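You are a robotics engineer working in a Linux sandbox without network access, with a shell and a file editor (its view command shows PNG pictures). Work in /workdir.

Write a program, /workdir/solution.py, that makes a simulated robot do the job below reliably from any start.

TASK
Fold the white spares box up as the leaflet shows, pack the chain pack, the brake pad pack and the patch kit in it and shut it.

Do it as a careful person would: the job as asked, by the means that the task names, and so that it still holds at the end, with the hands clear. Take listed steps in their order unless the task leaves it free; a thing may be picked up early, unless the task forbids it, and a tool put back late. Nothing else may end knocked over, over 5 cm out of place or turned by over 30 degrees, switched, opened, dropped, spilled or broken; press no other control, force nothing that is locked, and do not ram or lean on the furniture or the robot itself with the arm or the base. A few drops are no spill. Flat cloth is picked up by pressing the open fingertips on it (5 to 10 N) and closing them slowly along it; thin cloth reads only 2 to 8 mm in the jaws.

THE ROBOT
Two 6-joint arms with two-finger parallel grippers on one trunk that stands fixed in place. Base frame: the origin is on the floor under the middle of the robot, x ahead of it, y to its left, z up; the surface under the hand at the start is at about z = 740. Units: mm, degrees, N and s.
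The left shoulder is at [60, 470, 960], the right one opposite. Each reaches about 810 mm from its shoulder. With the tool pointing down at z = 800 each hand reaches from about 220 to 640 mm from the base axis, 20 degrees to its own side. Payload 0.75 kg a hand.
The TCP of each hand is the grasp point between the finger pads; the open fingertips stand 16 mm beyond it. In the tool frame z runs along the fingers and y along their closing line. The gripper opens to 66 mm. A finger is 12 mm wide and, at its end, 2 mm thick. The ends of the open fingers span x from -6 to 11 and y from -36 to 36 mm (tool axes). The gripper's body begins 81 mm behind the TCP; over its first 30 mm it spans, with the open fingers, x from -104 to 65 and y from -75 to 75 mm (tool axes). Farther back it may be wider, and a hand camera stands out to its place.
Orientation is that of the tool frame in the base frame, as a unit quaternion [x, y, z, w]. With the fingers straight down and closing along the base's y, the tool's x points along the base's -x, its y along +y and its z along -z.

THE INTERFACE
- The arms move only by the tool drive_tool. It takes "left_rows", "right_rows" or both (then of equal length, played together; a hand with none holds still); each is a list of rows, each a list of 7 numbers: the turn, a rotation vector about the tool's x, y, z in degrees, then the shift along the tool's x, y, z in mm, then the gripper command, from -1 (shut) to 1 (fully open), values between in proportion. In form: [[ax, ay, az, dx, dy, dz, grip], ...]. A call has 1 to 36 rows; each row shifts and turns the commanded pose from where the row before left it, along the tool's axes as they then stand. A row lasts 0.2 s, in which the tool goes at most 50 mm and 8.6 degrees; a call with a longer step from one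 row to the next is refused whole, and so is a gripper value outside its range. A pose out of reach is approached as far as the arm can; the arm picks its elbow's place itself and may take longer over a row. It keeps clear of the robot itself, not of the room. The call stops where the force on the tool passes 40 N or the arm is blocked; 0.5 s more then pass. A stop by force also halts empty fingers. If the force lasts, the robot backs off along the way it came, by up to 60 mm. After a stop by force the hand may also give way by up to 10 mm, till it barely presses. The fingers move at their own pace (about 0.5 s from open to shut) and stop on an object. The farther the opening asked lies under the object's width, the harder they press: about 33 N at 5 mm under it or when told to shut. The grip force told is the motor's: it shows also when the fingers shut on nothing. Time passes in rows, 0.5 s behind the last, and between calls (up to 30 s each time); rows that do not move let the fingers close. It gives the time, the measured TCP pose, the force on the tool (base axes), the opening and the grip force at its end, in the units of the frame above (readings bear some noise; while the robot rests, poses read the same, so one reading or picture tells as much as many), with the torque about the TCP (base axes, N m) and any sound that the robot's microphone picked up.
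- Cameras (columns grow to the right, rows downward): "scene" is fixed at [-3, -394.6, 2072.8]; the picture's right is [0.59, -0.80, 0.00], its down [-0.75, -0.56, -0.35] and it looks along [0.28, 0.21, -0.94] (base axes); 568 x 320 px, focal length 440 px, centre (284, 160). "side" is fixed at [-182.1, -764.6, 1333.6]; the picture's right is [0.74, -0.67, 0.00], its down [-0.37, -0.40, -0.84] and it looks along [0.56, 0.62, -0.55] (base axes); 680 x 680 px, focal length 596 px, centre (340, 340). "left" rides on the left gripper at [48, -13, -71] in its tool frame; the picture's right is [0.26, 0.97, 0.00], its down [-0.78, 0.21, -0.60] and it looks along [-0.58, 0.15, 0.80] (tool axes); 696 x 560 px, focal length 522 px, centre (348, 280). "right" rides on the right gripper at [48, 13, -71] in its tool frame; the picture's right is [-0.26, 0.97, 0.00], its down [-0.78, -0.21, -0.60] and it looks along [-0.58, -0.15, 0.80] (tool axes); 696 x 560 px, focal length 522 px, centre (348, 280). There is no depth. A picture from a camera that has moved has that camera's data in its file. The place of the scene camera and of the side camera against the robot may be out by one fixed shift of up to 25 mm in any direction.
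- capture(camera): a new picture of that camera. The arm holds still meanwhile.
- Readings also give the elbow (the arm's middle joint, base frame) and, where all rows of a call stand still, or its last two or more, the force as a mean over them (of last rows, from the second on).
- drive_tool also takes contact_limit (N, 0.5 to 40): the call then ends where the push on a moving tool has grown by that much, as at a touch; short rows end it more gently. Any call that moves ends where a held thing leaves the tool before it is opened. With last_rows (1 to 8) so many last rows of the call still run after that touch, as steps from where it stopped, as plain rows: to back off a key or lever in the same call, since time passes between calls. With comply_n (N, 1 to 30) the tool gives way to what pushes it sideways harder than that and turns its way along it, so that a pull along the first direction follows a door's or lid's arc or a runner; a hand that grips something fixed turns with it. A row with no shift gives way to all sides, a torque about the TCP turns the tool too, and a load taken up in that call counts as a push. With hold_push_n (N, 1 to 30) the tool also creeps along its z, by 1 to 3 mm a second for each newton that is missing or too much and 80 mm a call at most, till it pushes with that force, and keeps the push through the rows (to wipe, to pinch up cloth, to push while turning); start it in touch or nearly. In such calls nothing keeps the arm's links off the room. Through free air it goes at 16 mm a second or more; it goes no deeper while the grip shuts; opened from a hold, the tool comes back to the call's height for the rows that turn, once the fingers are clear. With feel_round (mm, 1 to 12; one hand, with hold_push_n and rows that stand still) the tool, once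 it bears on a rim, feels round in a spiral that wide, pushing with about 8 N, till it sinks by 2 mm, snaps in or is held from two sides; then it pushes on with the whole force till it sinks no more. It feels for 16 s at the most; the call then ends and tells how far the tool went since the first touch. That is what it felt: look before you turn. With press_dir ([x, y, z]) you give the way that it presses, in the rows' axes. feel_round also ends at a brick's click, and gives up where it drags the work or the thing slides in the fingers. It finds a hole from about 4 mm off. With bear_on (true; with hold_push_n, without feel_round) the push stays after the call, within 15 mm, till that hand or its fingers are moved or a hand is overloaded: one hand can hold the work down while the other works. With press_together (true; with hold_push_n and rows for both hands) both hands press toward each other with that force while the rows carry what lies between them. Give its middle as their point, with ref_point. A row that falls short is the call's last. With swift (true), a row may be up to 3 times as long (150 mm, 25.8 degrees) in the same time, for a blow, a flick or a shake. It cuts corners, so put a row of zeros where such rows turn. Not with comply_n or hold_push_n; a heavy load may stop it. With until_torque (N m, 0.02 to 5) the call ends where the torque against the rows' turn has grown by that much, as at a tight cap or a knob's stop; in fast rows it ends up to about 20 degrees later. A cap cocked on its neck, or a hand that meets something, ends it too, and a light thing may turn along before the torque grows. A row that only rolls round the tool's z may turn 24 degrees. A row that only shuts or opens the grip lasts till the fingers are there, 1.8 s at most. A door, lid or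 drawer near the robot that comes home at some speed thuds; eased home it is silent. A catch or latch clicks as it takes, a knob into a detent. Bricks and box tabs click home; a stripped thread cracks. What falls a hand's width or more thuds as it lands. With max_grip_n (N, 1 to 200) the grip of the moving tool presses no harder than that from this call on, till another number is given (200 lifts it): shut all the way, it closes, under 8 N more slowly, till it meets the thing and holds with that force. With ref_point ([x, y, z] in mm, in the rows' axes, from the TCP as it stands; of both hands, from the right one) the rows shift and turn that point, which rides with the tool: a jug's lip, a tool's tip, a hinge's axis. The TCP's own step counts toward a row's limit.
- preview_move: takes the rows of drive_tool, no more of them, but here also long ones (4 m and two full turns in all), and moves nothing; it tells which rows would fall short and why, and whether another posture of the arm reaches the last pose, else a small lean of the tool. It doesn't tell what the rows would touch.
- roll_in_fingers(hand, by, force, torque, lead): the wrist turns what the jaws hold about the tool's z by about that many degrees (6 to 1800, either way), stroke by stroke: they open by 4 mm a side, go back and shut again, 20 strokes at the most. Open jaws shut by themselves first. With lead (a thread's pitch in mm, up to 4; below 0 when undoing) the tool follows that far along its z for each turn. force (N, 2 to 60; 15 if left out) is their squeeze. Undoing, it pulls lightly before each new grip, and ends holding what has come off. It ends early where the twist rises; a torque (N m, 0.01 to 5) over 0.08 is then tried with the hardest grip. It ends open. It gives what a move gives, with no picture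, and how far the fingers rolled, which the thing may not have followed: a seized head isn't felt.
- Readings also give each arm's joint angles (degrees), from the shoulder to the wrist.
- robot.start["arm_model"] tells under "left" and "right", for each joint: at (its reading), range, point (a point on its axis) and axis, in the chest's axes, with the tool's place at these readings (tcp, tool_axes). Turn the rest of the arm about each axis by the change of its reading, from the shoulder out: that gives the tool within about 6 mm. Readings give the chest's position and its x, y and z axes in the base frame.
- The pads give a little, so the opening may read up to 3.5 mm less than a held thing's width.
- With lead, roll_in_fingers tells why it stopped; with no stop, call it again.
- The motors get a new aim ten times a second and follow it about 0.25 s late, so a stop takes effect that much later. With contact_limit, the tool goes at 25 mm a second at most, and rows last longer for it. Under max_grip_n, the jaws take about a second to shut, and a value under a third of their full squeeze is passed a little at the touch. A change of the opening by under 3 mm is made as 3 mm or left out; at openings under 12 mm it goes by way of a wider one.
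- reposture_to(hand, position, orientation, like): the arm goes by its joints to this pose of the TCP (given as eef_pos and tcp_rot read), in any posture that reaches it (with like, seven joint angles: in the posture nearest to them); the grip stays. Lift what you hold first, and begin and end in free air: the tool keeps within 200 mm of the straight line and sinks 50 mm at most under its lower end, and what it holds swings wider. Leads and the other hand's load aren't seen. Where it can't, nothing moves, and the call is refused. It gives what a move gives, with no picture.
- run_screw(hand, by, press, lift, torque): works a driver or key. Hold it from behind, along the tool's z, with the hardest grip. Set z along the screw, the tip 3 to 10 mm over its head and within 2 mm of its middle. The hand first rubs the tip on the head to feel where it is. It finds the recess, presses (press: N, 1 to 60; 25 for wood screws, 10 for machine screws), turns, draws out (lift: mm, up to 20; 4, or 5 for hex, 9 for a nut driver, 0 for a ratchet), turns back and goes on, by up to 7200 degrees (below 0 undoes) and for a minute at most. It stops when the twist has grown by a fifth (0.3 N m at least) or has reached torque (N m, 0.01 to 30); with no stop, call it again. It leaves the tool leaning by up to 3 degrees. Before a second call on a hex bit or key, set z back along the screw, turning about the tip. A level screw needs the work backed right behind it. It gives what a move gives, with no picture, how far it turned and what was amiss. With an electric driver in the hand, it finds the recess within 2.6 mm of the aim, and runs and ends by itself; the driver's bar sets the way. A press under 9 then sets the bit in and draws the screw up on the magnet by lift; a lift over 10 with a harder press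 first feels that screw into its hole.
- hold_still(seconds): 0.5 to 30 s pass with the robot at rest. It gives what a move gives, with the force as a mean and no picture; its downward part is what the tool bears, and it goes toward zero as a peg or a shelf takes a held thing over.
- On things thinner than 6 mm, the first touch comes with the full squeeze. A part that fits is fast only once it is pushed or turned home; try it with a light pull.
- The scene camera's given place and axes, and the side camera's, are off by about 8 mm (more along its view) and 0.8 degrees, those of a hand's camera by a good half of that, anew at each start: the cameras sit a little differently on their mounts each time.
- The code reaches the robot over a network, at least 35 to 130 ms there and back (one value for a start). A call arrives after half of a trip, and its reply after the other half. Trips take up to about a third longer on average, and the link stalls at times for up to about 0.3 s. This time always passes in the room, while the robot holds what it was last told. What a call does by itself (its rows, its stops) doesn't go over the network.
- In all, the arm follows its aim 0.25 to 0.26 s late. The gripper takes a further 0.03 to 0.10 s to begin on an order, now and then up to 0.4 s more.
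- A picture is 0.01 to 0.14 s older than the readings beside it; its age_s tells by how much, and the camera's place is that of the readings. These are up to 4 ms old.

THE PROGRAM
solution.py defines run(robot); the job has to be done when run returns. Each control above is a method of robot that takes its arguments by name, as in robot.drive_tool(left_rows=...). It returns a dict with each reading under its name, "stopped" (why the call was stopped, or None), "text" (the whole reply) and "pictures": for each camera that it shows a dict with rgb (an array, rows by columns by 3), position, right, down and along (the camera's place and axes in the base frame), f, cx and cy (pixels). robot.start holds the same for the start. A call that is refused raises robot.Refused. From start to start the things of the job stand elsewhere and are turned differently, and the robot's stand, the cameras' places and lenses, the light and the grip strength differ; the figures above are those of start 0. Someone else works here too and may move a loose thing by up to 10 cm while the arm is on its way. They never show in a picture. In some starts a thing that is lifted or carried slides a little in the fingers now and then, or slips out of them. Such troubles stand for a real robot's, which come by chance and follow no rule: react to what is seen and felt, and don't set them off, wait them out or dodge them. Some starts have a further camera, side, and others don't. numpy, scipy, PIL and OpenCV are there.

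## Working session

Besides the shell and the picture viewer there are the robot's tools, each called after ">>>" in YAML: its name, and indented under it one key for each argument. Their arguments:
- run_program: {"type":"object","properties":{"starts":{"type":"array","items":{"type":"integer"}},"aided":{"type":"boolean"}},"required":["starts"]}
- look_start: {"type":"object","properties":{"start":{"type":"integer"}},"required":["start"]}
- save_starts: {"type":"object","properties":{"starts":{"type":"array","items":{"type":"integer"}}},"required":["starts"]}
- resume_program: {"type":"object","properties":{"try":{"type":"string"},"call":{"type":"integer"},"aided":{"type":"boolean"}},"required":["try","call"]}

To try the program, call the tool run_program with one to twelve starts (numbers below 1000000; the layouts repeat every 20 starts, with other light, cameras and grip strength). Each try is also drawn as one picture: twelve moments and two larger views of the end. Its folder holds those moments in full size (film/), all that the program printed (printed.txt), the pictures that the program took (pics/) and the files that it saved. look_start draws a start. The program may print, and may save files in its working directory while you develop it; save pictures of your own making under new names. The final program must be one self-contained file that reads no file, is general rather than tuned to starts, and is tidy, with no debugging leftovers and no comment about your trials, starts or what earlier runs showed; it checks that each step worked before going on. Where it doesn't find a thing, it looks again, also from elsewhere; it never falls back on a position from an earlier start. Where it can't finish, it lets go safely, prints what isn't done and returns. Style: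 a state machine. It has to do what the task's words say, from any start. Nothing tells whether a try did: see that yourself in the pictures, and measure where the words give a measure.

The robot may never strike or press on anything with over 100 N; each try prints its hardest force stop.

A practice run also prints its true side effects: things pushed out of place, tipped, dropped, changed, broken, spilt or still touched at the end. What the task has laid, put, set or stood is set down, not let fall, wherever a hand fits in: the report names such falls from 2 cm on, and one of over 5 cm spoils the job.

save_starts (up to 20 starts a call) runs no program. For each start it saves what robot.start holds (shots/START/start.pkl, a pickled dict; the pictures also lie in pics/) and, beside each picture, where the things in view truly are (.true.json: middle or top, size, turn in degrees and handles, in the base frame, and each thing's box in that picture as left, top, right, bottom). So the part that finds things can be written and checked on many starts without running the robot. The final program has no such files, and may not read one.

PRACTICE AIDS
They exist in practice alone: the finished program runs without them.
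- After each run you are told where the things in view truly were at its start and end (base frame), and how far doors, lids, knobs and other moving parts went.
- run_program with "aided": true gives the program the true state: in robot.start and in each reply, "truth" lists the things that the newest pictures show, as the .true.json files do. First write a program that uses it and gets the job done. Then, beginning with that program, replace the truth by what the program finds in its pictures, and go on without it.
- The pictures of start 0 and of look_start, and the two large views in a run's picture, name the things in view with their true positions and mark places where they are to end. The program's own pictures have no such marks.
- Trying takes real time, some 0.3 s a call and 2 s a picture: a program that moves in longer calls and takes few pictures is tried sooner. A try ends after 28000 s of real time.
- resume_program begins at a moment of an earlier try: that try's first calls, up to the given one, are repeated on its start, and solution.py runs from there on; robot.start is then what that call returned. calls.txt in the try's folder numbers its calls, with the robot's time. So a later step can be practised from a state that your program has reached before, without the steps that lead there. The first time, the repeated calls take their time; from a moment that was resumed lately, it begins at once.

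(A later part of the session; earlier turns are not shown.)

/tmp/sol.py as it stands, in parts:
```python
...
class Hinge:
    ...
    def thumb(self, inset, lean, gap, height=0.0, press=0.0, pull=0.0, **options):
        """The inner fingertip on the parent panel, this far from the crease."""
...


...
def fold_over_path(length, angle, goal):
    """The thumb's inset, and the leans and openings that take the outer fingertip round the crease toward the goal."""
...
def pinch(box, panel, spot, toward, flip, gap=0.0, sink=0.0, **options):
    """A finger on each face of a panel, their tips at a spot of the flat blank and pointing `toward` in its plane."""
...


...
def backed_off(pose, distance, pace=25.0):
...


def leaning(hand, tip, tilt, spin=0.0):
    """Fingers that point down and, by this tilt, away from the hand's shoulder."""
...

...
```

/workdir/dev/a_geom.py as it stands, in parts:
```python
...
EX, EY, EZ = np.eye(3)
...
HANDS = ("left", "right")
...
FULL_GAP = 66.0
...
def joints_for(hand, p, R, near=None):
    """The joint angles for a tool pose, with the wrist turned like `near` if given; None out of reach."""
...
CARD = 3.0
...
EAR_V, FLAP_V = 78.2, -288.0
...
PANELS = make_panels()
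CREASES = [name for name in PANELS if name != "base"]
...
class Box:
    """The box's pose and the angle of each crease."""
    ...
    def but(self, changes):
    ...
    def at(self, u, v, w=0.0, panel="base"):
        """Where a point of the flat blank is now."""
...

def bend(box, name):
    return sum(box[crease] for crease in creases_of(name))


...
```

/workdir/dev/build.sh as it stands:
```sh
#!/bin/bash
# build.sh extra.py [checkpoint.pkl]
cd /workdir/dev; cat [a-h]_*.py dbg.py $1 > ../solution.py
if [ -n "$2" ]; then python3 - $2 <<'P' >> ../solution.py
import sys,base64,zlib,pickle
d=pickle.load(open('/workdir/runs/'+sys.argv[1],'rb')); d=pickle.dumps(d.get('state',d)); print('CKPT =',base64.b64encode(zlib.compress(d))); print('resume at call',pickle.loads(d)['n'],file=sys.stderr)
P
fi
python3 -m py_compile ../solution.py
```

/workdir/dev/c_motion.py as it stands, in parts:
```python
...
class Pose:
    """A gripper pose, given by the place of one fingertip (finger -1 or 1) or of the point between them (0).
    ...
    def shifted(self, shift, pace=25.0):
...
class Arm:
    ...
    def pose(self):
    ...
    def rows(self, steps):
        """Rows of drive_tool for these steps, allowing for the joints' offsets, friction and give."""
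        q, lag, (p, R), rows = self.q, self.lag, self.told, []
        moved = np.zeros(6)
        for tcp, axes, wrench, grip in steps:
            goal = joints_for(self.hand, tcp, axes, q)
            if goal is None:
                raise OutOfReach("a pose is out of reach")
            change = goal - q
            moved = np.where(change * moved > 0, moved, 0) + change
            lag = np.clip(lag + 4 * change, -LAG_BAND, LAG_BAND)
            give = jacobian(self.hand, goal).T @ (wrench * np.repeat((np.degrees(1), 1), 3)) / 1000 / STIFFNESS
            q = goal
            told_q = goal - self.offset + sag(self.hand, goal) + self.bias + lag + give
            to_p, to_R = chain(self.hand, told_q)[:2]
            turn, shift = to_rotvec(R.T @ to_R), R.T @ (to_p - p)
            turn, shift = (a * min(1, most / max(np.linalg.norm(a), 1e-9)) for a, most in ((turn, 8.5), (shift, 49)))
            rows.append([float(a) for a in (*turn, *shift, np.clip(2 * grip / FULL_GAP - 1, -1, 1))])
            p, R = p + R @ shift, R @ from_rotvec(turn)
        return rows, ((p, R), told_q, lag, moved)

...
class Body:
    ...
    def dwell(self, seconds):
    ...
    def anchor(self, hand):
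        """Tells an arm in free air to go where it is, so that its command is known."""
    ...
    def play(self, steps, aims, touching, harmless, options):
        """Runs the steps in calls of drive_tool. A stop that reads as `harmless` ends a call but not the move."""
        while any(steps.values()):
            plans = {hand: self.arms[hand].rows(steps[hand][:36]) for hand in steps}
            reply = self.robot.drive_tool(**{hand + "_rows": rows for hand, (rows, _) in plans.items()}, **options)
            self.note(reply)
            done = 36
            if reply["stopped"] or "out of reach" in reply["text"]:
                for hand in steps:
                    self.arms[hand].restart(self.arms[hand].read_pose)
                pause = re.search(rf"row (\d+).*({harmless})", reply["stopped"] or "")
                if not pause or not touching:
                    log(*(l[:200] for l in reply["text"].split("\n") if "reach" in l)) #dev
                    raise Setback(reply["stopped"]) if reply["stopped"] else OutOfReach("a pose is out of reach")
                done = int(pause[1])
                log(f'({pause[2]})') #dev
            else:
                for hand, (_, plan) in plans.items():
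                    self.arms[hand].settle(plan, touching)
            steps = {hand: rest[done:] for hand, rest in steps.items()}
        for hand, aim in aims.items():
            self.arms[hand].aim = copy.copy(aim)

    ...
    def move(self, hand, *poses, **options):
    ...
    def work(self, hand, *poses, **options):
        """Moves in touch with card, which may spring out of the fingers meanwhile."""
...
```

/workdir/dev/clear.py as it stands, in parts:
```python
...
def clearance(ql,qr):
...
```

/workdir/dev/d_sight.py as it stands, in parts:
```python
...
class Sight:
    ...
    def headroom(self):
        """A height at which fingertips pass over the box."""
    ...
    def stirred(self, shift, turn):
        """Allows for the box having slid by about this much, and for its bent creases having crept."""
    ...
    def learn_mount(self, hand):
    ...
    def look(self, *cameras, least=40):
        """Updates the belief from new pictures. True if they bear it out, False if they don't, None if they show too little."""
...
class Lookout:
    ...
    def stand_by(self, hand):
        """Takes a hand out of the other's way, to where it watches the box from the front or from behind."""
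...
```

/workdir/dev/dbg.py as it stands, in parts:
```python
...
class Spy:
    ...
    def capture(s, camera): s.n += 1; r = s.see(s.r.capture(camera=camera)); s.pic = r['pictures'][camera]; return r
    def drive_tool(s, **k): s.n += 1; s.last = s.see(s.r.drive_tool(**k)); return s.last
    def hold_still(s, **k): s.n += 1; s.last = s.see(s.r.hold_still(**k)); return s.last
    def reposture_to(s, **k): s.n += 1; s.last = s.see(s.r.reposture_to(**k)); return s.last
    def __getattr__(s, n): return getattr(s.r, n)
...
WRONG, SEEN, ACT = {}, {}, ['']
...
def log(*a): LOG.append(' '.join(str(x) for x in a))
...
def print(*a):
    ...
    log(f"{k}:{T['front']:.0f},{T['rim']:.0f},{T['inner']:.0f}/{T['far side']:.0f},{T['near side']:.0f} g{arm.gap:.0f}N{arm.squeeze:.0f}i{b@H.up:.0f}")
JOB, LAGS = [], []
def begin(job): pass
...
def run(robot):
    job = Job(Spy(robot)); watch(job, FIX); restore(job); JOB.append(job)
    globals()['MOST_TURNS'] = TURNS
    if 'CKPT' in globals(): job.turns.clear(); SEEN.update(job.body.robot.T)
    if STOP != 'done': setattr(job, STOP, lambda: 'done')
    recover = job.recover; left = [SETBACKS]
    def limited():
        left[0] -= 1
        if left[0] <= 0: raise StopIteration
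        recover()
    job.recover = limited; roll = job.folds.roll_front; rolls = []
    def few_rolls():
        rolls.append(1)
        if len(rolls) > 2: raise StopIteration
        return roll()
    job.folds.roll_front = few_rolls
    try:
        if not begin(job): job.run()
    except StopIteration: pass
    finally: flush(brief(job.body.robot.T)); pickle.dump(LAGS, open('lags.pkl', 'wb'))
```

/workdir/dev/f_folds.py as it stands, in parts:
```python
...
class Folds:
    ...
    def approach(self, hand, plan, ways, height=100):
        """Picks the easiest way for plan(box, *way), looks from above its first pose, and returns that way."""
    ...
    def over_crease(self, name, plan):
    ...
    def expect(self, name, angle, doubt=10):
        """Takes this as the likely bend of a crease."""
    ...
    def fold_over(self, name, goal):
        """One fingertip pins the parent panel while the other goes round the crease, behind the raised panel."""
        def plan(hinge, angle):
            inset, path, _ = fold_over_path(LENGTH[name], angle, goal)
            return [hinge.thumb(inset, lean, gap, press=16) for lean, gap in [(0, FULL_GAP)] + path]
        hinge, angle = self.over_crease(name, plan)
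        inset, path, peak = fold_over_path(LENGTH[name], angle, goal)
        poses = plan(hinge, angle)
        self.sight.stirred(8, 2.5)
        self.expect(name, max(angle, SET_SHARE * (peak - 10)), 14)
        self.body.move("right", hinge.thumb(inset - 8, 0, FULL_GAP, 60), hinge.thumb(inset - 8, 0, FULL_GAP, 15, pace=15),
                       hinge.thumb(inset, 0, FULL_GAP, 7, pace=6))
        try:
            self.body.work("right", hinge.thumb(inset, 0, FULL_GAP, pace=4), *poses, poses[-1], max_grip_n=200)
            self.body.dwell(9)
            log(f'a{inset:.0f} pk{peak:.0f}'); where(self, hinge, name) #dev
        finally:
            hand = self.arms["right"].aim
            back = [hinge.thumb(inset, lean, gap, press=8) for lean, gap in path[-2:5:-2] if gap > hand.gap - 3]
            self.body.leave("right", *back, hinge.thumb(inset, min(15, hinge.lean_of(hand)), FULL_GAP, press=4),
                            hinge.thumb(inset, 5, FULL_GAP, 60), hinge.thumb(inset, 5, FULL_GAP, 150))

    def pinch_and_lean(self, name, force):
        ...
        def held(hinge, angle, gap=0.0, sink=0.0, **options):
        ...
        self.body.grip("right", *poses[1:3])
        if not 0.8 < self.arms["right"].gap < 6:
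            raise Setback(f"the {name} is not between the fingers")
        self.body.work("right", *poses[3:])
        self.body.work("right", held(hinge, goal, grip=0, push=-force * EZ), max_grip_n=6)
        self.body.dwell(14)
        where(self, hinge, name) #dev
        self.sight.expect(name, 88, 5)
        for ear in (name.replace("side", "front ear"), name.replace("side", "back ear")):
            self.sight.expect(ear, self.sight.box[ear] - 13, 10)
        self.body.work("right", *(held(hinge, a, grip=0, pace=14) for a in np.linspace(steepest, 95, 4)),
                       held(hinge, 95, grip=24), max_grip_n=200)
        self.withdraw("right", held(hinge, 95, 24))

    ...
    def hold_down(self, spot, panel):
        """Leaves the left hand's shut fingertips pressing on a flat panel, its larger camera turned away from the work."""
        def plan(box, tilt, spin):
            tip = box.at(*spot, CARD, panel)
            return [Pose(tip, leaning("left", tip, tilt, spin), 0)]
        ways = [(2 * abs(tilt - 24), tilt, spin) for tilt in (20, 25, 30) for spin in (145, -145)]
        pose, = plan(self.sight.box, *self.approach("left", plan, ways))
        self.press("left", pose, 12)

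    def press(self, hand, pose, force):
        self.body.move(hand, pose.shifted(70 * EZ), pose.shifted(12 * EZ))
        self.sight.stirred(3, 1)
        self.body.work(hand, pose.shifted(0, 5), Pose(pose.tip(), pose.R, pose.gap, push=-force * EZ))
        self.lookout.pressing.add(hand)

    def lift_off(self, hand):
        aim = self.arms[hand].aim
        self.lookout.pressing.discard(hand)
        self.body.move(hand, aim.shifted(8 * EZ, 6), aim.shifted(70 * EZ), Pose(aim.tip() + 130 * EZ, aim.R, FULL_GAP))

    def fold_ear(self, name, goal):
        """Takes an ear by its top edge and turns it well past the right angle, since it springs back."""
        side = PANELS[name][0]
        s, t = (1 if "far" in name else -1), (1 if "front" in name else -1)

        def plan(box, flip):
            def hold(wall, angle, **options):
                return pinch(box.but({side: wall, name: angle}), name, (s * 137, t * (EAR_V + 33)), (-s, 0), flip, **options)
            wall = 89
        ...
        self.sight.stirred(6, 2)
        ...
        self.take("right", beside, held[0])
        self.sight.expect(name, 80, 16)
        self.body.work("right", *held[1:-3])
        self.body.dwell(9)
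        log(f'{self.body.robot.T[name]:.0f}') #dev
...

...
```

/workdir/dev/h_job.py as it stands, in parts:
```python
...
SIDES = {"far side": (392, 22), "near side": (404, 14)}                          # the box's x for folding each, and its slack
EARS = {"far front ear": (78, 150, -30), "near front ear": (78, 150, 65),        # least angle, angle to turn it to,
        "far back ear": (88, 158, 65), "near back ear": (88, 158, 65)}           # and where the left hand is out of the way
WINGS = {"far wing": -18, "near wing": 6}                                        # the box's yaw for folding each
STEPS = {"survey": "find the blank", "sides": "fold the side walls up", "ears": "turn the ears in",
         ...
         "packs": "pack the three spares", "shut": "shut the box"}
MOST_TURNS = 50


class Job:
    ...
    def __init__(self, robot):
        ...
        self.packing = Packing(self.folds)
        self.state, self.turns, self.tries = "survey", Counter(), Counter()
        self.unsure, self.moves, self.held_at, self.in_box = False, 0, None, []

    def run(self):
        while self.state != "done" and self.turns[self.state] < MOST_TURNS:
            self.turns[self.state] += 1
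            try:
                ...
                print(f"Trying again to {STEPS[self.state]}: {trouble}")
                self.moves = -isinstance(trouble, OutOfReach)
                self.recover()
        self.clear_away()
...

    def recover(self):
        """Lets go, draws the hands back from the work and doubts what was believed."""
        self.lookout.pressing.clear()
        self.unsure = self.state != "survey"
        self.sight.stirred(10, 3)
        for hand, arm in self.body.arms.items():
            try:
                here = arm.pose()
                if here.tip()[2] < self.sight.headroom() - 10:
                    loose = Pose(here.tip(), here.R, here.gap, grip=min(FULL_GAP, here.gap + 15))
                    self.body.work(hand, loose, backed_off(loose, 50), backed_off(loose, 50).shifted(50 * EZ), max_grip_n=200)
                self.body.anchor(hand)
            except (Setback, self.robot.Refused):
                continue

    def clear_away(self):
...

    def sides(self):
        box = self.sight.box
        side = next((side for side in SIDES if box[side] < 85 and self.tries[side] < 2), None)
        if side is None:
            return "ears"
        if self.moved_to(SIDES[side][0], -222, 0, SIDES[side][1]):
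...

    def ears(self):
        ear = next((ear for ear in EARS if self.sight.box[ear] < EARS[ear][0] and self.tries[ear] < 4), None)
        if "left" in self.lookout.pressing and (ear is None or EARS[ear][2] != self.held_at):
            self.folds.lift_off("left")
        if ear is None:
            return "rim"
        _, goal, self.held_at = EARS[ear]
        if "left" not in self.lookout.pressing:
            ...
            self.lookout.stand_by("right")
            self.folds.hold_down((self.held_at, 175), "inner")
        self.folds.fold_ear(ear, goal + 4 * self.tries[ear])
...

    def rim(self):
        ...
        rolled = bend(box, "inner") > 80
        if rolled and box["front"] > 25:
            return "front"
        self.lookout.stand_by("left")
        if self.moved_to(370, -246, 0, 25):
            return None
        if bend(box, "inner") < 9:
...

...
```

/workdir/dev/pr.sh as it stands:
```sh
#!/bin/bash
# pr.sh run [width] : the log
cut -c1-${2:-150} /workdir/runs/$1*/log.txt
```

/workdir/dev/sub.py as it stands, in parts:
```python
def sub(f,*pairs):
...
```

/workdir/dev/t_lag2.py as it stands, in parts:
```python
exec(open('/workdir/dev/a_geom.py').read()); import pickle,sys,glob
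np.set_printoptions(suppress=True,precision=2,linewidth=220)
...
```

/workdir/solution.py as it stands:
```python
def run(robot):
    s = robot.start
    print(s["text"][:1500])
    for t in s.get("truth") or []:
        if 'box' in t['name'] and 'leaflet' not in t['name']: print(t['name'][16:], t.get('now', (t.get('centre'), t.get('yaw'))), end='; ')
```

```bash
cd /workdir/dev; cat sub.py; cat g_pack.py
```

```text
def sub(f,*pairs):
    s=open(f).read()
    for a,b in pairs:
        assert s.count(a)==1,(f,a,s.count(a)); s=s.replace(a,b)
    open(f,'w').write(s)


# ---------------------------------------------------------------- packing

BERTHS = {"chain pack": (54, 0), "brake pad pack": (-56, 8), "patch kit": (-2, 8)}
GRIP_DEPTH, GENTLE = 11, 12
OVER_WALLS = BENCH + 92         # with the fingertips this high, a held pack passes over the box's walls
FINGER_ROOM = vec(76, 56)       # this far from the box's middle a finger reaches the floor without touching a wall
GOOD_FIT = 0.66


def gripping(pack, tilt, gap, toward, **options):
    """The left hand across a pack's width, leaning along it toward this side, its larger camera underneath."""
    along = pack.R[:, 0] * np.sign(pack.R[:, 0] @ toward)
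    return Pose(pack.foot + (pack.size[2] - GRIP_DEPTH) * EZ, frame(-along * sin(tilt) - EZ * cos(tilt), np.cross(EZ, along)),
                gap, **options)


class Packing:
    """Finding the packs and moving them with the left hand, while the right one looks on."""

    def __init__(self, folds):
        self.folds, self.lookout, self.body, self.sight = folds, folds.lookout, folds.body, folds.sight
        self.arm = folds.arms["left"]

    def in_box_frame(self, points):
        return ((points - self.sight.box.origin) @ self.sight.box.R)[..., :2]

    def over_floor(self, point):
        return (abs(self.in_box_frame(point)) < (HALF_U, HALF_V)).all()

    def seen_in(self, view, name, on_its_side=False):
        spot = spot_pack(view, name)
        if spot is None:
            return None
        within = self.over_floor(spot)
        size = PACKS[name][[0, 2, 1]] if on_its_side else PACKS[name]
        pack = fit_pack(view, name, size, spot, (FLOOR, FLOOR + 19)[:2 - on_its_side] if within else (BOARD, BENCH))
        t = self.body.robot.things.get(name) #dev
        if t and (within or pack.score > .5): log(f'{name[:2]}{view.camera[0]}{"S" * on_its_side}{pack.score:.2f}', (pack.foot - vec(*t['centre'][:2], t['foot_top_z'][0])).round(), f"{wrap(2 * (pack.yaw - t['yaw'])) / 2:.0f}") #dev
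        return pack if pack.score > GOOD_FIT - 0.08 * on_its_side else None

    def find(self, name):
        """Looks for a pack with the scene camera and then closely, from several sides if need be."""
        spot = spot_pack(self.sight.view("scene"), name)
        spots = [] if spot is None else [(spot, turn) for turn in (0, 40, -40)]
        spots += [(vec(x, y, BOARD + 70), 0) for y in (100, 260, -80) for x in (430, 310)]
        standing = []
        for spot, turn in spots:
            guess = Pack(PACKS[name], vec(*spot[:2], BOARD), 90 + turn)
            if self.lookout.go("left", [gripping(guess, tilt, FULL_GAP, EY).shifted((spot[2] - BOARD + 110) * EZ)
                                        for tilt in (25, 15, 35, 45)]):
                view = self.sight.view("left")
                pack = self.seen_in(view, name)
                if pack:
                    return pack
                standing.append(self.seen_in(view, name, on_its_side=True))
        if any(standing):
            pack = max(filter(None, standing), key=lambda pack: pack.score)
            room = self.sight.box.origin if self.over_floor(pack.foot) else vec(400, 150, BENCH)
            self.drag(pack, 40 * pack.R[:, 1] * np.sign(pack.R[:, 1] @ (room - pack.foot)) - 6 * EZ)
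            raise Setback(f"the {name} stood on its side")
        raise Setback(f"the {name} is not to be seen")

    def drag(self, pack, shift):
        """Pulls a pack along by pressing on its top, the box held by its rim. One that stands on its side tips over."""
        box, top, within = self.sight.box, pack.foot + pack.size[2] * EZ, self.over_floor(pack.foot)
        if within:
            hand, R = "right", frame(box.v * sin(10) - EZ * cos(10), box.u)
            rim = Pose(box.at(0, HALF_V - RIM / 2, WALL + CARD), frame(-box.v * sin(42) - EZ * cos(42), -box.u), 30)
            self.body.travel("left", rim.shifted(70 * EZ), SAFE)
            self.folds.press("left", rim, 8)
        else:
            hand, R = "left", min((leaning("left", top, tilt) for tilt in (15, 22, 30, 38)),
                                  key=lambda R: self.arm.strain([Pose(top + 90 * EZ, R, 8)]))
        self.body.travel(hand, Pose(top + 15 * EZ, R, 8), self.sight.headroom())
        self.body.work(hand, Pose(top, R, 8, push=-9 * EZ, pace=5),
                       Pose(top + shift, R, 8, push=6 * unit(shift) - 8 * EZ, pace=8),
                       Pose(top + shift + 8 * EZ, R, 8, pace=5), Pose(top + shift + 90 * EZ, R, 8))
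        if within:
            self.lookout.stand_by("right")
            self.folds.lift_off("left")

    def setting_down(self, name, tilt):
        """The hand's pose at a berth. Next to a side wall the pack is tipped, to keep the outer finger off the wall."""
        box, size, (u, v) = self.sight.box, PACKS[name], BERTHS[name]
        level = gripping(Pack(size, box.at(u, v, CARD), box["yaw"] + 90), tilt, size[1], box.v)
        side = np.sign(u) * (abs(u) > 40)
        edge, turn = box.at(u - side * size[1] / 2, v, CARD), rot(box.v, -15 * side)
        return Pose(edge + turn @ (level.tip() - edge), turn @ level.R, size[1], grip=0)

    def pick(self, name):
        """Takes a pack in the way that suits its berth. Returns the hand's pose and its tilt."""
        pack = self.find(name)
        for _ in range(3):
            gap = min(FULL_GAP, pack.size[1] + (9 if self.over_floor(pack.foot) else 18))
            toward = unit(SHOULDER["left"] - pack.foot) + EY
            cost, tilt = min((t + sum(self.arm.strain([pose.shifted(80 * EZ), pose]) for pose in (
                gripping(pack, t, gap, toward), self.setting_down(name, t))), t) for t in (22, 28, 34))
            fingers = self.in_box_frame(np.array([gripping(pack, tilt, gap, toward).tip(finger) for finger in (1, -1)]))
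            if self.over_floor(pack.foot): log('AT', self.in_box_frame(pack.foot).round(), f'{pack.yaw:.0f} c{cost:.0f}') #dev
            if self.over_floor(pack.foot) and (cost == np.inf or (abs(fingers) > FINGER_ROOM + (pack.foot[2] - FLOOR) / 2).any()):
                self.drag(pack, 30 * unit((self.sight.box.origin - pack.foot) * (1, 1, 0)))
                raise Setback(f"the {name} lay where the fingers don't get at it")
            self.body.travel("left", gripping(pack, tilt, gap, toward).shifted(80 * EZ), SAFE)
            again = self.seen_in(self.sight.view("left"), name) or self.find(name)
            moved, pack = np.linalg.norm(again.foot - pack.foot), again
            if moved < 20:
                break
        pose = gripping(pack, tilt, gap, toward, pace=10)
        self.body.move("left", pose.shifted(25 * EZ), pose)
        self.body.grip("left", Pose(pose.tip(), pose.R, gap, grip=0), force=GENTLE)
        self.check_grip(name)
        return Pose(pose.tip(), pose.R, pack.size[1], grip=0), tilt

    def holds(self, name):
        return -5 < self.arm.gap - PACKS[name][1] < 3 and self.arm.squeeze > 3

    def check_grip(self, name):
        if not self.holds(name):
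            log(f'g{self.arm.gap:.1f}N{self.arm.squeeze:.0f}') #dev
            raise Setback(f"the {name} is not squarely between the fingers")

    def hover(self, name, pose):
        self.body.travel("left", pose.shifted((OVER_WALLS - pose.tip()[2]) * EZ), OVER_WALLS)
        self.check_grip(name)

    def set_down(self, down):
        self.body.move("left", down.shifted(68 * EZ), down.shifted(22 * EZ, 12))
        self.body.work("left", down.shifted(-0.5 * EZ, 6))
        log('err', self.sight.box.R.T @ (self.arm.pose().tip() - down.tip()), f'g{self.arm.gap:.1f}') #dev
        released = Pose(down.tip(), down.R, down.gap + 5, grip=down.gap + 5)
        self.body.work("left", released, released)
        self.sight.stirred(1.5, 0.7)
        self.body.move("left", backed_off(released, 20, 8), backed_off(released, 20).shifted(70 * EZ))

    def pack(self, name):
        """Puts a pack in its berth, or back where it lay if the box isn't where it should be."""
        taken, tilt = self.pick(name)
        try:
            self.body.work("left", taken.shifted((OVER_WALLS - taken.tip()[2]) * EZ, 15))
            self.check_grip(name)
            self.hover(name, self.setting_down(name, tilt))
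            self.sight.stirred(2, 1)
            if not self.sight.look("right"):
                raise Setback("the box is not where it was")
            self.set_down(self.setting_down(name, tilt))
        except (Setback, self.body.robot.Refused):
            if self.holds(name):
                self.arm.aim = Pose(self.arm.aim.tip(), self.arm.aim.R, taken.gap, grip=0)
                self.hover(name, taken)
                self.set_down(taken)
            raise

    def packed(self, name, leeway=np.inf):
        """Whether a hand's camera shows this pack on the box's floor near its berth, clear of the wings and the flap to come."""
        def lies_well(camera):
            pack = self.seen_in(self.sight.view(camera), name)
            if pack is None or pack.foot[2] > FLOOR + 5:
                return False
            corners = self.in_box_frame(pack.corners())
            clear = (corners > (-88, -77)).all() and (corners < (88, 69)).all()
            return clear and abs(corners[:, 0].mean() - BERTHS[name][0]) < leeway
        box = self.sight.box
        above = [Pose(box.at(0, v, 165), frame(-box.v * sin(28) - EZ * cos(28), -box.u), FULL_GAP) for v in (0, 30, 60)]
        return lies_well("right") or (self.lookout.go("left", above) and lies_well("left"))
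```

```bash
cd /workdir/dev; mkdir -p v1; cp [a-h]_*.py dbg.py v1/; python3 - <<'P'
from sub import sub
sub('c_motion.py',
('''        """Runs the steps in calls of drive_tool. A stop that reads as `harmless` ends a call but not the move."""
''','''        """Runs the steps in calls of drive_tool. A stop that reads as `harmless` ends a call but not the move.

        Where one arm would meet the other, the hands first go back the way that they came.
        """
'''),
('''                pause = re.search(''','''                meeting = re.search(r"row (\\d+): the arm would meet the other", reply["text"])
                if meeting and aims:
                    log('MEET') #dev
                    self.play({hand: rest[:int(meeting[1])][-2::-1] for hand, rest in steps.items()}, {}, touching, harmless, options)
                pause = re.search('''),
('''            q = goal
''','''            q = goal
            PATHS.append((self.hand, goal, grip)) #dev
'''))
sub('f_folds.py',
('''        """One fingertip pins the parent panel while the other goes round the crease, behind the raised panel."""
        def plan(hinge, angle):
            inset, path, _ = fold_over_path(LENGTH[name], angle, goal)
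            return [hinge.thumb(inset, lean, gap, press=16) for lean, gap in [(0, FULL_GAP)] + path]
        hinge, angle = self.over_crease(name, plan)
        inset, path, peak = fold_over_path(LENGTH[name], angle, goal)
        poses = plan(hinge, angle)
''','''        """One fingertip pins the parent panel while the other goes round the crease, behind the raised panel."""
        def plan(hinge, angle):
            inset, path, _ = fold_over_path(LENGTH[name], angle, goal)
            return [hinge.thumb(inset, lean, gap, press=16) for lean, gap in [(0, FULL_GAP)] + path + path[-1:]]
        hinge, angle = self.over_crease(name, plan)
        inset, path, peak = fold_over_path(LENGTH[name], angle, goal)
'''),
('''            self.body.work("right", hinge.thumb(inset, 0, FULL_GAP, pace=4), *poses, poses[-1], max_grip_n=200)
            self.body.dwell(9)
''','''            self.body.work("right", hinge.thumb(inset, 0, FULL_GAP, pace=4), plan(hinge, angle)[0], max_grip_n=200)
            for stage, force in ((slice(1, 6), 19), (slice(6, None), 15)):
                hinge.origin = hinge.origin - self.firm_up("right", force) * EZ
                self.body.work("right", *plan(hinge, angle)[stage])
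            self.body.dwell(9)
'''),
('''    def lift_off(self, hand):
''','''    def firm_up(self, hand, force):
        """Lowers a pressing hand while it feels clearly less than this force, and returns by how much."""
        arm, sunk = self.arms[hand], 0.0
        before = arm.force[2] #dev
        while arm.force[2] < force - 3 and sunk < 7:
            lower, step = copy.copy(arm.aim), min(3.0, (force - arm.force[2]) / 3)
            lower.tcp = lower.tcp - step * EZ
            self.body.work(hand, lower)
            sunk += step
        log(f'f{before:.0f}' + f'v{sunk:.0f}f{arm.force[2]:.0f}' * (sunk > 0)) #dev
        return sunk

    def lift_off(self, hand):
'''),
('''        self.lookout.pressing.add(hand)
''','''        self.lookout.pressing.add(hand)
        self.firm_up(hand, 0.85 * force)
'''),
('''        ways = [(2 * abs(tilt - 24), tilt, spin) for tilt in (20, 25, 30) for spin in (145, -145)]
''','''        ways = [(3 * abs(tilt - 27), tilt, -140) for tilt in (22, 27, 32)]
'''),
('''        self.sight.expect(name, 80, 16)
        self.body.work("right", *held[1:-3])
''','''        self.sight.expect(name, 15, 22)
        self.body.work("right", *held[1:-3])
        self.sight.expect(name, 80, 16)
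'''),
('''        for ear in (name.replace("side", "front ear"), name.replace("side", "back ear")):
''','''        for ear in ears_of(name):
'''))
sub('a_geom.py',
('''def bend(box, name):
''','''def ears_of(side):
    return [name for name in CREASES if PANELS[name][0] == side]


def bend(box, name):
'''))
sub('h_job.py',
('''EARS = {"far front ear": (78, 150, -30), "near front ear": (78, 150, 65),        # least angle, angle to turn it to,
        "far back ear": (88, 158, 65), "near back ear": (88, 158, 65)}           # and where the left hand is out of the way
''','''EARS = {"far front ear": (78, 150, -30), "near front ear": (78, 150, 76),        # least angle, angle to turn it to,
        "far back ear": (88, 158, 76), "near back ear": (88, 158, 76)}           # and where the left hand is out of the way
'''),
('MOST_TURNS = 50\n','MOST_TURNS, MOST_SETBACKS = 50, 15\n'),
('''        self.state, self.turns, self.tries = "survey", Counter(), Counter()
''','''        self.state, self.turns, self.setbacks, self.tries = "survey", Counter(), Counter(), Counter()
'''),
('''        while self.state != "done" and self.turns[self.state] < MOST_TURNS:
''','''        while self.state != "done" and self.turns[self.state] < MOST_TURNS and self.setbacks[self.state] < MOST_SETBACKS:
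'''),
('''                self.moves = -isinstance(trouble, OutOfReach)
''','''                self.setbacks[self.state] += 1
                self.moves = -isinstance(trouble, OutOfReach)
'''),
('''        """Lets go, draws the hands back from the work and doubts what was believed."""
        self.lookout.pressing.clear()
        self.unsure = self.state != "survey"
        self.sight.stirred(10, 3)
        for hand, arm in self.body.arms.items():
            try:
                here = arm.pose()
                if here.tip()[2] < self.sight.headroom() - 10:
                    loose = Pose(here.tip(), here.R, here.gap, grip=min(FULL_GAP, here.gap + 15))
                    self.body.work(hand, loose, backed_off(loose, 50), backed_off(loose, 50).shifted(50 * EZ), max_grip_n=200)
                self.body.anchor(hand)
            except (Setback, self.robot.Refused):
                continue
''','''        """Draws the hands back from the work, one that holds the box down last, and doubts what was believed."""
        hands = sorted(HANDS, key=lambda hand: hand in self.lookout.pressing)
        self.lookout.pressing.clear()
        self.unsure = self.state != "survey"
        self.sight.stirred(10, 3)
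        for _ in range(2):
            hands = [hand for hand in hands if not self.drew_back(hand)]

    def drew_back(self, hand):
        here = self.body.arms[hand].pose()
        loose = Pose(here.tip(), here.R, here.gap, grip=min(FULL_GAP, here.gap + 15))
        try:
            if here.tip()[2] < self.sight.headroom() - 10:
                self.body.work(hand, loose, backed_off(loose, 50), backed_off(loose, 50).shifted(50 * EZ), max_grip_n=200)
            self.body.anchor(hand)
        except (Setback, self.robot.Refused):
            return False
        return True
'''),
('''    def sides(self):
        box = self.sight.box
        side = next((side for side in SIDES if box[side] < 85 and self.tries[side] < 2), None)
        if side is None:
''','''    def low_side(self, allowance=0):
        """A side wall that stands too low and can still be bent further, since its ears aren't turned in."""
        box = self.sight.box
        return next((side for side in SIDES if box[side] + allowance < 85 - 3 * max(0, self.tries[side] - 1) ** 2
                     and max(box[ear] for ear in ears_of(side)) < 45), None)

    def open_ear(self, allowance=0):
        return next((ear for ear in EARS if self.sight.box[ear] + allowance < EARS[ear][0] and self.tries[ear] < 4), None)

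    def sides(self):
        box, side = self.sight.box, self.low_side()
        if side is None:
'''),
('''        ear = next((ear for ear in EARS if self.sight.box[ear] < EARS[ear][0] and self.tries[ear] < 4), None)
        if "left" in self.lookout.pressing and (ear is None or EARS[ear][2] != self.held_at):
            self.folds.lift_off("left")
        if ear is None:
            return "rim"
''','''        ear, sagged = self.open_ear(), self.low_side(4)
        if "left" in self.lookout.pressing and (sagged or ear is None or EARS[ear][2] != self.held_at):
            self.folds.lift_off("left")
        if sagged or ear is None:
            return "sides" if sagged else "rim"
'''),
('self.folds.hold_down((self.held_at, 175), "inner")','self.folds.hold_down((self.held_at, 182), "inner")'),
('''        if rolled and box["front"] > 25:
            return "front"
''','''        if rolled and box["front"] > 25:
            return "front"
        if bend(box, "inner") < 20 and self.open_ear(10):
            return "ears"
'''))
sub('dbg.py',
('JOB, LAGS = [], []','JOB, LAGS, PATHS, CALLS = [], [], [], []'),
('''    def drive_tool(s, **k): s.n += 1; s.last''','''    def drive_tool(s, **k):
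        if JOB: CALLS.append((s.n + 1, JOB[0].state, ACT[0], {h: (a.q, a.offset, a.gap) for h, a in JOB[0].body.arms.items()}, list(PATHS)))
        PATHS.clear(); s.n += 1; s.last'''),
("pickle.dump(LAGS, open('lags.pkl', 'wb'))","pickle.dump(CALLS, open('paths.pkl', 'wb'))"))
P
cat > clear2.py <<'E'
from clear import *
box=Box(x=371,y=-246,yaw=-1)
for name,u in (('near front ear',76),('far front ear',-30),('far front ear',-50),('far back ear',76),('near back ear',76)):
    side=PANELS[name][0]; s,t=(1 if "far" in name else -1), (1 if "front" in name else -1)
    for flip in (1,-1):
        P=[pinch(box.but({side:89,name:a}),name,(s*137,t*(EAR_V+33)),(-s,0),flip) for a in np.linspace(-18,154,15)]
        Q=[joints_for('right',p.tcp,p.R) for p in P]
        if any(q is None for q in Q) or abs(np.diff(Q,axis=0)).max()>45: continue
        Q+=[joints_for('right',P[k].tcp+h*EZ,P[k].R) for k in (0,9) for h in (50,110)]
        for tilt in (22,27,32):
            row=[]
            for spin in (145,-140,-125):
                tip=box.at(u,182,CARD,'inner'); p=Pose(tip,leaning('left',tip,tilt,spin),0); ql=joints_for('left',p.tcp,p.R)
                row.append('-' if ql is None else '%d %s/%s'%min(clearance(ql,q) for q in Q))
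            print(name,u,flip,tilt,ql.round(),row)
for spin in (145,-140):
    box=Box(x=345,y=-125,yaw=-3); tip=box.at(0,20,CARD); p=Pose(tip,leaning('left',tip,27,spin),0); print(joints_for('left',p.tcp,p.R))
E
python3 clear2.py
```

```text
near front ear 76 -1 22 [ 54.  64.  45.   0.  49. 125.] ['18 rail/d405', '25 wrist/d405', '27 fore/d405']
near front ear 76 -1 27 [ 54.  60.  54.   0.  39. 125.] ['17 rail/d405', '30 wrist/d405', '32 cube/d405']
near front ear 76 -1 32 [ 54.  57.  62.   0.  29. 125.] ['17 rail/d405', '34 wrist/d405', '33 cube/d405']
far front ear -30 -1 22 [ 62.  51.  72.   0.  35. 125.] ['48 cube/cube', '35 rail/cube', '29 rail/cube']
far front ear -30 -1 27 [ 62.  49.  78.   0.  26. 125.] ['56 cube/cube', '45 rail/cube', '38 rail/cube']
far front ear -30 -1 32 [ 62.  47.  83.   0.  18. 124.] ['63 cube/cube', '54 rail/cube', '48 rail/cube']
far front ear -50 -1 22 [ 63.  49.  76.   0.  34. 125.] ['60 cube/cube', '45 rail/cube', '42 rail/cube']
far front ear -50 -1 27 [ 63.  47.  81.   0.  25. 125.] ['67 cube/cube', '54 rail/cube', '52 rail/cube']
far front ear -50 -1 32 [ 63.  46.  86.   0.  16. 124.] ['74 cube/cube', '64 rail/cube', '62 rail/cube']
far back ear 76 1 22 [ 54.  64.  45.   0.  49. 125.] ['122 rail/cube', '130 cube/cube', '128 cube/cube']
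far back ear 76 1 27 [ 54.  60.  54.   0.  39. 125.] ['131 rail/cube', '137 cube/cube', '135 cube/cube']
far back ear 76 1 32 [ 54.  57.  62.   0.  29. 125.] ['141 rail/cube', '144 cube/cube', '143 cube/cube']
near back ear 76 1 22 [ 54.  64.  45.   0.  49. 125.] ['114 rail/d405', '136 cube/d405', '130 cube/d405']
near back ear 76 1 27 [ 54.  60.  54.   0.  39. 125.] ['120 rail/d405', '139 cube/d405', '134 cube/d405']
near back ear 76 1 32 [ 54.  57.  62.   0.  29. 125.] ['125 rail/d405', '143 cube/d405', '139 cube/d405']
[  63.7   55.3   64.    -0.1   33.7 -144.8]
[ 63.4  55.3  63.9   0.1  33.7 139.7]
```

```bash
cd /workdir/dev; sed -i 's/"far front ear": (78, 150, -30)/"far front ear": (78, 150, -42)/' h_job.py
cat > fresh.py <<'E'
def fresh(job, state, **T):
    """Starts from a resumed moment with the hands free: belief set by hand, then looks."""
    S = job.sight
    for h in HANDS: job.body.anchor(h); S.learn_mount(h)
    for k, x in T.items(): S.expect(k, x, 3 if k in 'xy' else 1 if k == 'yaw' else 1.5)
    job.body.robot.T = {**T, **job.body.robot.T}
    S.look('right'); S.look('left')
    job.lookout.stand_by('right'); S.look('right'); job.lookout.stand_by('left'); S.look('left')
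    for u, v, spin in ((20, 60, 90), (20, -120, -80), (-40, 0, 0)):
        tip = S.box.at(u, v, 170)
        if job.lookout.go("right", [Pose(tip, rot(EZ, spin) @ DOWN, FULL_GAP), Pose(tip, leaning("right", tip, 25), FULL_GAP)]): S.look("right")
    job.state, job.unsure = state, True
E
cat fresh.py > t1.py; cat >> t1.py <<'E'
STOP = 'lid'
def begin(job):
    fresh(job, 'wings', x=391, y=-143, yaw=-22, front=89.5, rim=81, inner=98, **{'far side': 90, 'near side': 89.5, 'far front ear': 89.6, 'near front ear': 89.6, 'far back ear': 92.7, 'near back ear': 92.7, 'far wing': 60})
    over = job.folds.over_crease
    def high(name, plan):
        h, a = over(name, plan)
        if 'fold_' in ACT[0]: h.origin = h.origin + 4 * EZ
        return h, a
    job.folds.over_crease = high
E
./build.sh t1.py
```

```text
(no output)
```

>>> resume_program:
  try: "112_start218"
  call: 420
  aided: true

```text
start 218: the program crashed; ended at 1020 s after 25 calls; force stops 0; side effects: none; picture: runs/117_start218/film.png
truly, at the start (base frame, mm): white spares box middle [369.0, -249.0, 741.0], turned 179.0 degrees; chain pack middle [494.0, 96.0, 759.0], turned -82.0 degrees; white spares box inside top [369.0, -250.0, 743.0], turned 179.0 degrees; brake pad pack middle [406.0, 86.0, 758.0], turned -86.0 degrees; patch kit middle [322.0, 77.0, 758.0], turned -89.0 degrees; spares board middle [406.0, 86.0, 744.0], turned -84.0 degrees; white spares box inner wall middle [371.0, -81.0, 741.0], turned to -0.0 degrees (shut 90.0, open 0.0); white spares box wall top middle [371.0, -110.0, 741.0], turned to -0.0 degrees (shut 90.0, open 0.0); white spares box back wall middle [368.0, -357.0, 741.0], turned to -0.0 degrees (shut 90.0, open 0.0); white spares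 box front wall middle [371.0, -140.0, 741.0], turned to -0.0 degrees (shut 90.0, open 0.0); white spares box left side middle [493.0, -250.0, 741.0], turned to 0.0 degrees (shut 90.0, open 0.0); white spares box left back ear middle [491.0, -357.0, 741.0], turned to 0.0 degrees (shut 90.0, open 0.0); white spares box right front ear middle [248.0, -140.0, 741.0], turned to -0.0 degrees (shut 90.0, open 0.0); white spares box right side middle [246.0, -247.0, 741.0], turned to 0.0 degrees (shut 90.0, open 0.0); box leaflet middle [651.0, -272.0, 873.0], turned -92.0 degrees; white spares box left front ear middle [494.0, -142.0, 741.0], turned to -0.0 degrees (shut 90.0, open 0.0)
truly, at the end (base frame, mm): white spares box middle [391.0, -143.0, 742.0], turned 158.0 degrees; chain pack middle [494.0, 96.0, 759.0], turned -82.0 degrees; white spares box inside top [390.0, -144.0, 743.0], turned 158.0 degrees; brake pad pack middle [406.0, 86.0, 758.0], turned -86.0 degrees; patch kit middle [322.0, 77.0, 758.0], turned -89.0 degrees; white spares box left lid wing middle [406.0, -380.0, 759.0], turned to 59.8 degrees (shut 90.0, open 0.0); white spares box lid middle [312.0, -339.0, 741.0], turned to 0.0 degrees (shut 90.0, open 0.0); white spares box left back ear middle [424.0, -239.0, 768.0], turned to 92.7 degrees (shut 90.0, open 0.0); white spares box lid flap middle [275.0, -430.0, 742.0], turned to 0.5 degrees (shut 90.0, open 0.0); white spares box back wall middle [350.0, -243.0, 742.0], turned to -0.0 degrees (shut 90.0, open 0.0); white spares box right back ear middle [300.0, -189.0, 768.0], turned to 92.7 degrees (shut 90.0, open 0.0); white spares box right lid wing middle [206.0, -300.0, 742.0], turned to 0.5 degrees (shut 90.0, open 0.0); white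 spares box left side middle [480.0, -179.0, 768.0], turned to 90.2 degrees (shut 90.0, open 0.0); box leaflet middle [651.0, -272.0, 873.0], turned -92.0 degrees; spares board middle [406.0, 86.0, 744.0], turned -84.0 degrees; white spares box right side middle [301.0, -107.0, 768.0], turned to 89.5 degrees (shut 90.0, open 0.0)
truly, parts that move: white spares box inner wall turns from 90 (shut) to 0 (open) degrees: -0 at the start, -0 to 107.4 on the way, 98.2 at the end; white spares box wall top turns from 90 (shut) to 0 (open) degrees: -0 at the start, -0.1 to 132.4 on the way, 80.9 at the end; white spares box back wall turns from 90 (shut) to 0 (open) degrees: -0 at the start, -8 to 0.4 on the way, -0 at the end; white spares box front wall turns from 90 (shut) to 0 (open) degrees: -0 at the start, -4.3 to 90.4 on the way, 89.5 at the end; white spares box left side turns from 90 (shut) to 0 (open) degrees: 0 at the start, 0 to 148.8 on the way, 90.2 at the end; white spares box left back ear turns from 90 (shut) to 0 (open) degrees: 0 at the start, -30.5 to 158.1 on the way, 92.7 at the end; white spares box right front ear turns from 90 (shut) to 0 (open) degrees: -0 at the start, -25.2 to 150.6 on the way, 89.6 at the end; white spares box right side turns from 90 (shut) to 0 (open) degrees: 0 at the start, 0 to 146.9 on the way, 89.5 at the end
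Traceback (most recent call last):
  File "solution.py", line 2270, in run
    if not begin(job): job.run()
                       ~~~~~~~^^
  File "solution.py", line 1908, in run
    following = getattr(self, self.state)()
  File "solution.py", line 2064, in wings
    self.crease_lid_panel(wing, (158, 159, 172))
    ~~~~~~~~~~~~~~~~~~~~~^^^^^^^^^^^^^^^^^^^^^^^
  File "solution.py", line 2056, in crease_lid_panel
    self.folds.fold_over(name, np.interp(self.tries[name], (0, 1, 5), goals))
    ~~~~~~~~~~~~~~~~~~~~^^^^^^^^^^^^^^^^^^^^^^^^^^^^^^^^^^^^^^^^^^^^^^^^^^^^^
  File "solution.py", line 2229, in g
    def g(*a, **k): ACT[0] += name[:5] + ' ' + (SHORT.get(a[0], a[0][:5]) + ' ' if a and isinstance(a[0], str) else ''); return f(*a, **k)
                                                                                                                                ~^^^^^^^^^
  File "solution.py", line 1330, in fold_over
    hinge.origin = hinge.origin - self.firm_up("right", force) * EZ
                                  ~~~~~~~~~~~~^^^^^^^^^^^^^^^^
  File "solution.py", line 1455, in firm_up
    log(f'f{before:.0f}' + f'v{sunk:.0f}f{arm.force[2]:.0f}' * (sunk > 0)) #dev
                           ~~~~~~~~~~~~~~~~~~~~~~~~~~~~~~~~~~^~~~~~~~~~~~
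TypeError: can't multiply sequence by non-int of type 'numpy.bool'
```

```bash
cd /workdir; dev/pr.sh 117 200
```

```text
16  > x=391 y=-143 yaw=-22 front=90 rim=81 inner=98 FS=90 NS=90 FFE=90 NFE=90 FBE=93 NBE=93 FW=60  <5r NOFIT >
x=391 y=-143 yaw=-22 front=90 rim=81 inner=98 FS=90 NS=90 FFE=90 NFE=90 FBE=93 NBE=93 FW=60
```

```bash
cd /workdir/dev; sed -i 's/\* (sunk > 0)) #dev/* bool(sunk > 0)) #dev/' f_folds.py; ./build.sh t1.py
```

```text
(no output)
```

>>> resume_program:
  try: "112_start218"
  call: 420
  aided: true

```text
start 218: the program ran to its end; ended at 1195 s after 99 calls; force stops 0; side effects: none; picture: runs/118_start218/film.png
truly, at the start (base frame, mm): white spares box middle [369.0, -249.0, 741.0], turned 179.0 degrees; chain pack middle [494.0, 96.0, 759.0], turned -82.0 degrees; white spares box inside top [369.0, -250.0, 743.0], turned 179.0 degrees; brake pad pack middle [406.0, 86.0, 758.0], turned -86.0 degrees; patch kit middle [322.0, 77.0, 758.0], turned -89.0 degrees; spares board middle [406.0, 86.0, 744.0], turned -84.0 degrees; white spares box inner wall middle [371.0, -81.0, 741.0], turned to -0.0 degrees (shut 90.0, open 0.0); white spares box wall top middle [371.0, -110.0, 741.0], turned to -0.0 degrees (shut 90.0, open 0.0); white spares box back wall middle [368.0, -357.0, 741.0], turned to -0.0 degrees (shut 90.0, open 0.0); white spares box front wall middle [371.0, -140.0, 741.0], turned to -0.0 degrees (shut 90.0, open 0.0); white spares box left side middle [493.0, -250.0, 741.0], turned to 0.0 degrees (shut 90.0, open 0.0); white spares box left back ear middle [491.0, -357.0, 741.0], turned to 0.0 degrees (shut 90.0, open 0.0); white spares box right front ear middle [248.0, -140.0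, 741.0], turned to -0.0 degrees (shut 90.0, open 0.0); white spares box right side middle [246.0, -247.0, 741.0], turned to 0.0 degrees (shut 90.0, open 0.0); box leaflet middle [651.0, -272.0, 873.0], turned -92.0 degrees; white spares box left front ear middle [494.0, -142.0, 741.0], turned to -0.0 degrees (shut 90.0, open 0.0)
truly, at the end (base frame, mm): white spares box middle [402.0, -131.0, 742.0], turned -178.0 degrees; chain pack middle [494.0, 96.0, 759.0], turned -82.0 degrees; white spares box inside top [402.0, -133.0, 743.0], turned -178.0 degrees; brake pad pack middle [406.0, 86.0, 758.0], turned -86.0 degrees; patch kit middle [322.0, 77.0, 758.0], turned -89.0 degrees; white spares box right lid wing middle [319.0, -349.0, 762.0], turned to 90.5 degrees (shut 90.0, open 0.0); white spares box lid flap middle [414.0, -426.0, 762.0], turned to 71.1 degrees (shut 90.0, open 0.0); white spares box right back ear middle [338.0, -211.0, 768.0], turned to 92.7 degrees (shut 90.0, open 0.0); white spares box lid middle [411.0, -342.0, 741.0], turned to 0.0 degrees (shut 90.0, open 0.0); white spares box left lid wing middle [501.0, -342.0, 762.0], turned to 94.0 degrees (shut 90.0, open 0.0); spares board middle [406.0, 86.0, 744.0], turned -84.0 degrees; white spares box back wall middle [407.0, -239.0, 742.0], turned to -0.0 degrees (shut 90.0, open 0.0); white spares box left back ear middle [472.0, -205.0, 768.0], turned to 92.7 degrees (shut 90.0, open 0.0); white spares box right side middle [306.0, -135.0, 768.0], turned to 89.4 degrees (shut 90.0, open 0.0); white spares box wall top middle [399.0, -53.0, 795.0], turned to 81.0 degrees (shut 90.0, open 0.0); box leaflet middle [651.0, -272.0, 873.0], turned -92.0 degrees
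truly, parts that move: white spares box inner wall turns from 90 (shut) to 0 (open) degrees: -0 at the start, -0 to 98.2 on the way, 98.2 at the end; white spares box wall top turns from 90 (shut) to 0 (open) degrees: -0 at the start, -0 to 81 on the way, 81 at the end; white spares box back wall turns from 90 (shut) to 0 (open) degrees: -0 at the start, -0.1 to -0 on the way, -0 at the end; white spares box front wall turns from 90 (shut) to 0 (open) degrees: -0 at the start, -0 to 89.5 on the way, 89.5 at the end; white spares box left side turns from 90 (shut) to 0 (open) degrees: 0 at the start, 0 to 90.2 on the way, 90.2 at the end; white spares box left back ear turns from 90 (shut) to 0 (open) degrees: 0 at the start, 0 to 92.7 on the way, 92.7 at the end; white spares box right front ear turns from 90 (shut) to 0 (open) degrees: -0 at the start, -0 to 89.6 on the way, 89.6 at the end; white spares box right side turns from 90 (shut) to 0 (open) degrees: 0 at the start, 0 to 89.5 on the way, 89.4 at the end
The box is folded, packed and shut, but a tab of its front wall was not heard to click home.
```

```bash
cd /workdir; dev/pr.sh 118 200
```

```text
16  > x=391 y=-143 yaw=-22 front=90 rim=81 inner=98 FS=90 NS=90 FFE=90 NFE=90 FBE=93 NBE=93 FW=60 
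28 fold_ FW  > FW=94  f11v3f18 f6v3f30 a41 pk158 158/g23/N0/A-40/F16
36 carry  > x=396 yaw=2 
45 thumb NW  > NW=26  s-0F33 56/g48/N7/A-10/F28
54 thumb NW  > NW=53  s2F33 105/g30/N0/A-17/F22
66 fold_ NW  > x=401 NW=90  f6v6f27 f23 a36 pk158 152/g19/N0/A-33/F15
== flap @68 t=1120
75 thumb flap  > y=-134 flap=24  s2F27 52/g45/N7/A-3/F18
84 thumb flap  > flap=52  s1F29 105/g33/N0/A-16/F16
96 fold_ flap  > flap=71  f13v3f21 f21 a35 pk126 121/g29/N0/A-32/F23
== lid @98 t=1190
== done @98 t=1190
x=402 y=-131 yaw=2 front=90 rim=81 inner=98 FS=90 NS=89 FFE=90 NFE=90 FBE=93 NBE=93 FW=94 flap=71 NW=90
```

```bash
cd /workdir/dev; python3 - <<'P'
from sub import sub
sub('f_folds.py',
('min(3.0, (force - arm.force[2]) / 3)','min(2.0, (force - arm.force[2]) / 3)'),
('((slice(1, 6), 19), (slice(6, None), 15))','((slice(1, 6), 21), (slice(6, None), 12))'))
P
cat fresh.py > t2.py; cat >> t2.py <<'E'
STOP = 'rim'
def begin(job):
    fresh(job, 'ears', x=371, y=-246, yaw=-1, **{'far side': 88, 'near side': 86, 'far front ear': -13, 'near front ear': -12, 'far back ear': -13, 'near back ear': -10})
    hold, F, n = job.folds.hold_down, job.folds, [0]
    def close(spot, panel):
        if spot[0] < 0 or n[0] >= 2: return hold(spot, panel)
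        n[0] += 1
        def plan(box):
            tip = box.at(*((52, 165), (62, 150))[n[0] - 1], CARD, panel)
            return [Pose(tip, leaning("left", tip, (21, 26)[n[0] - 1], 145), 0)]
        F.approach("left", plan, [(0,)]); F.press("left", plan(job.sight.box)[0], 12)
    F.hold_down = close
E
./build.sh t2.py
```

```text
(no output)
```

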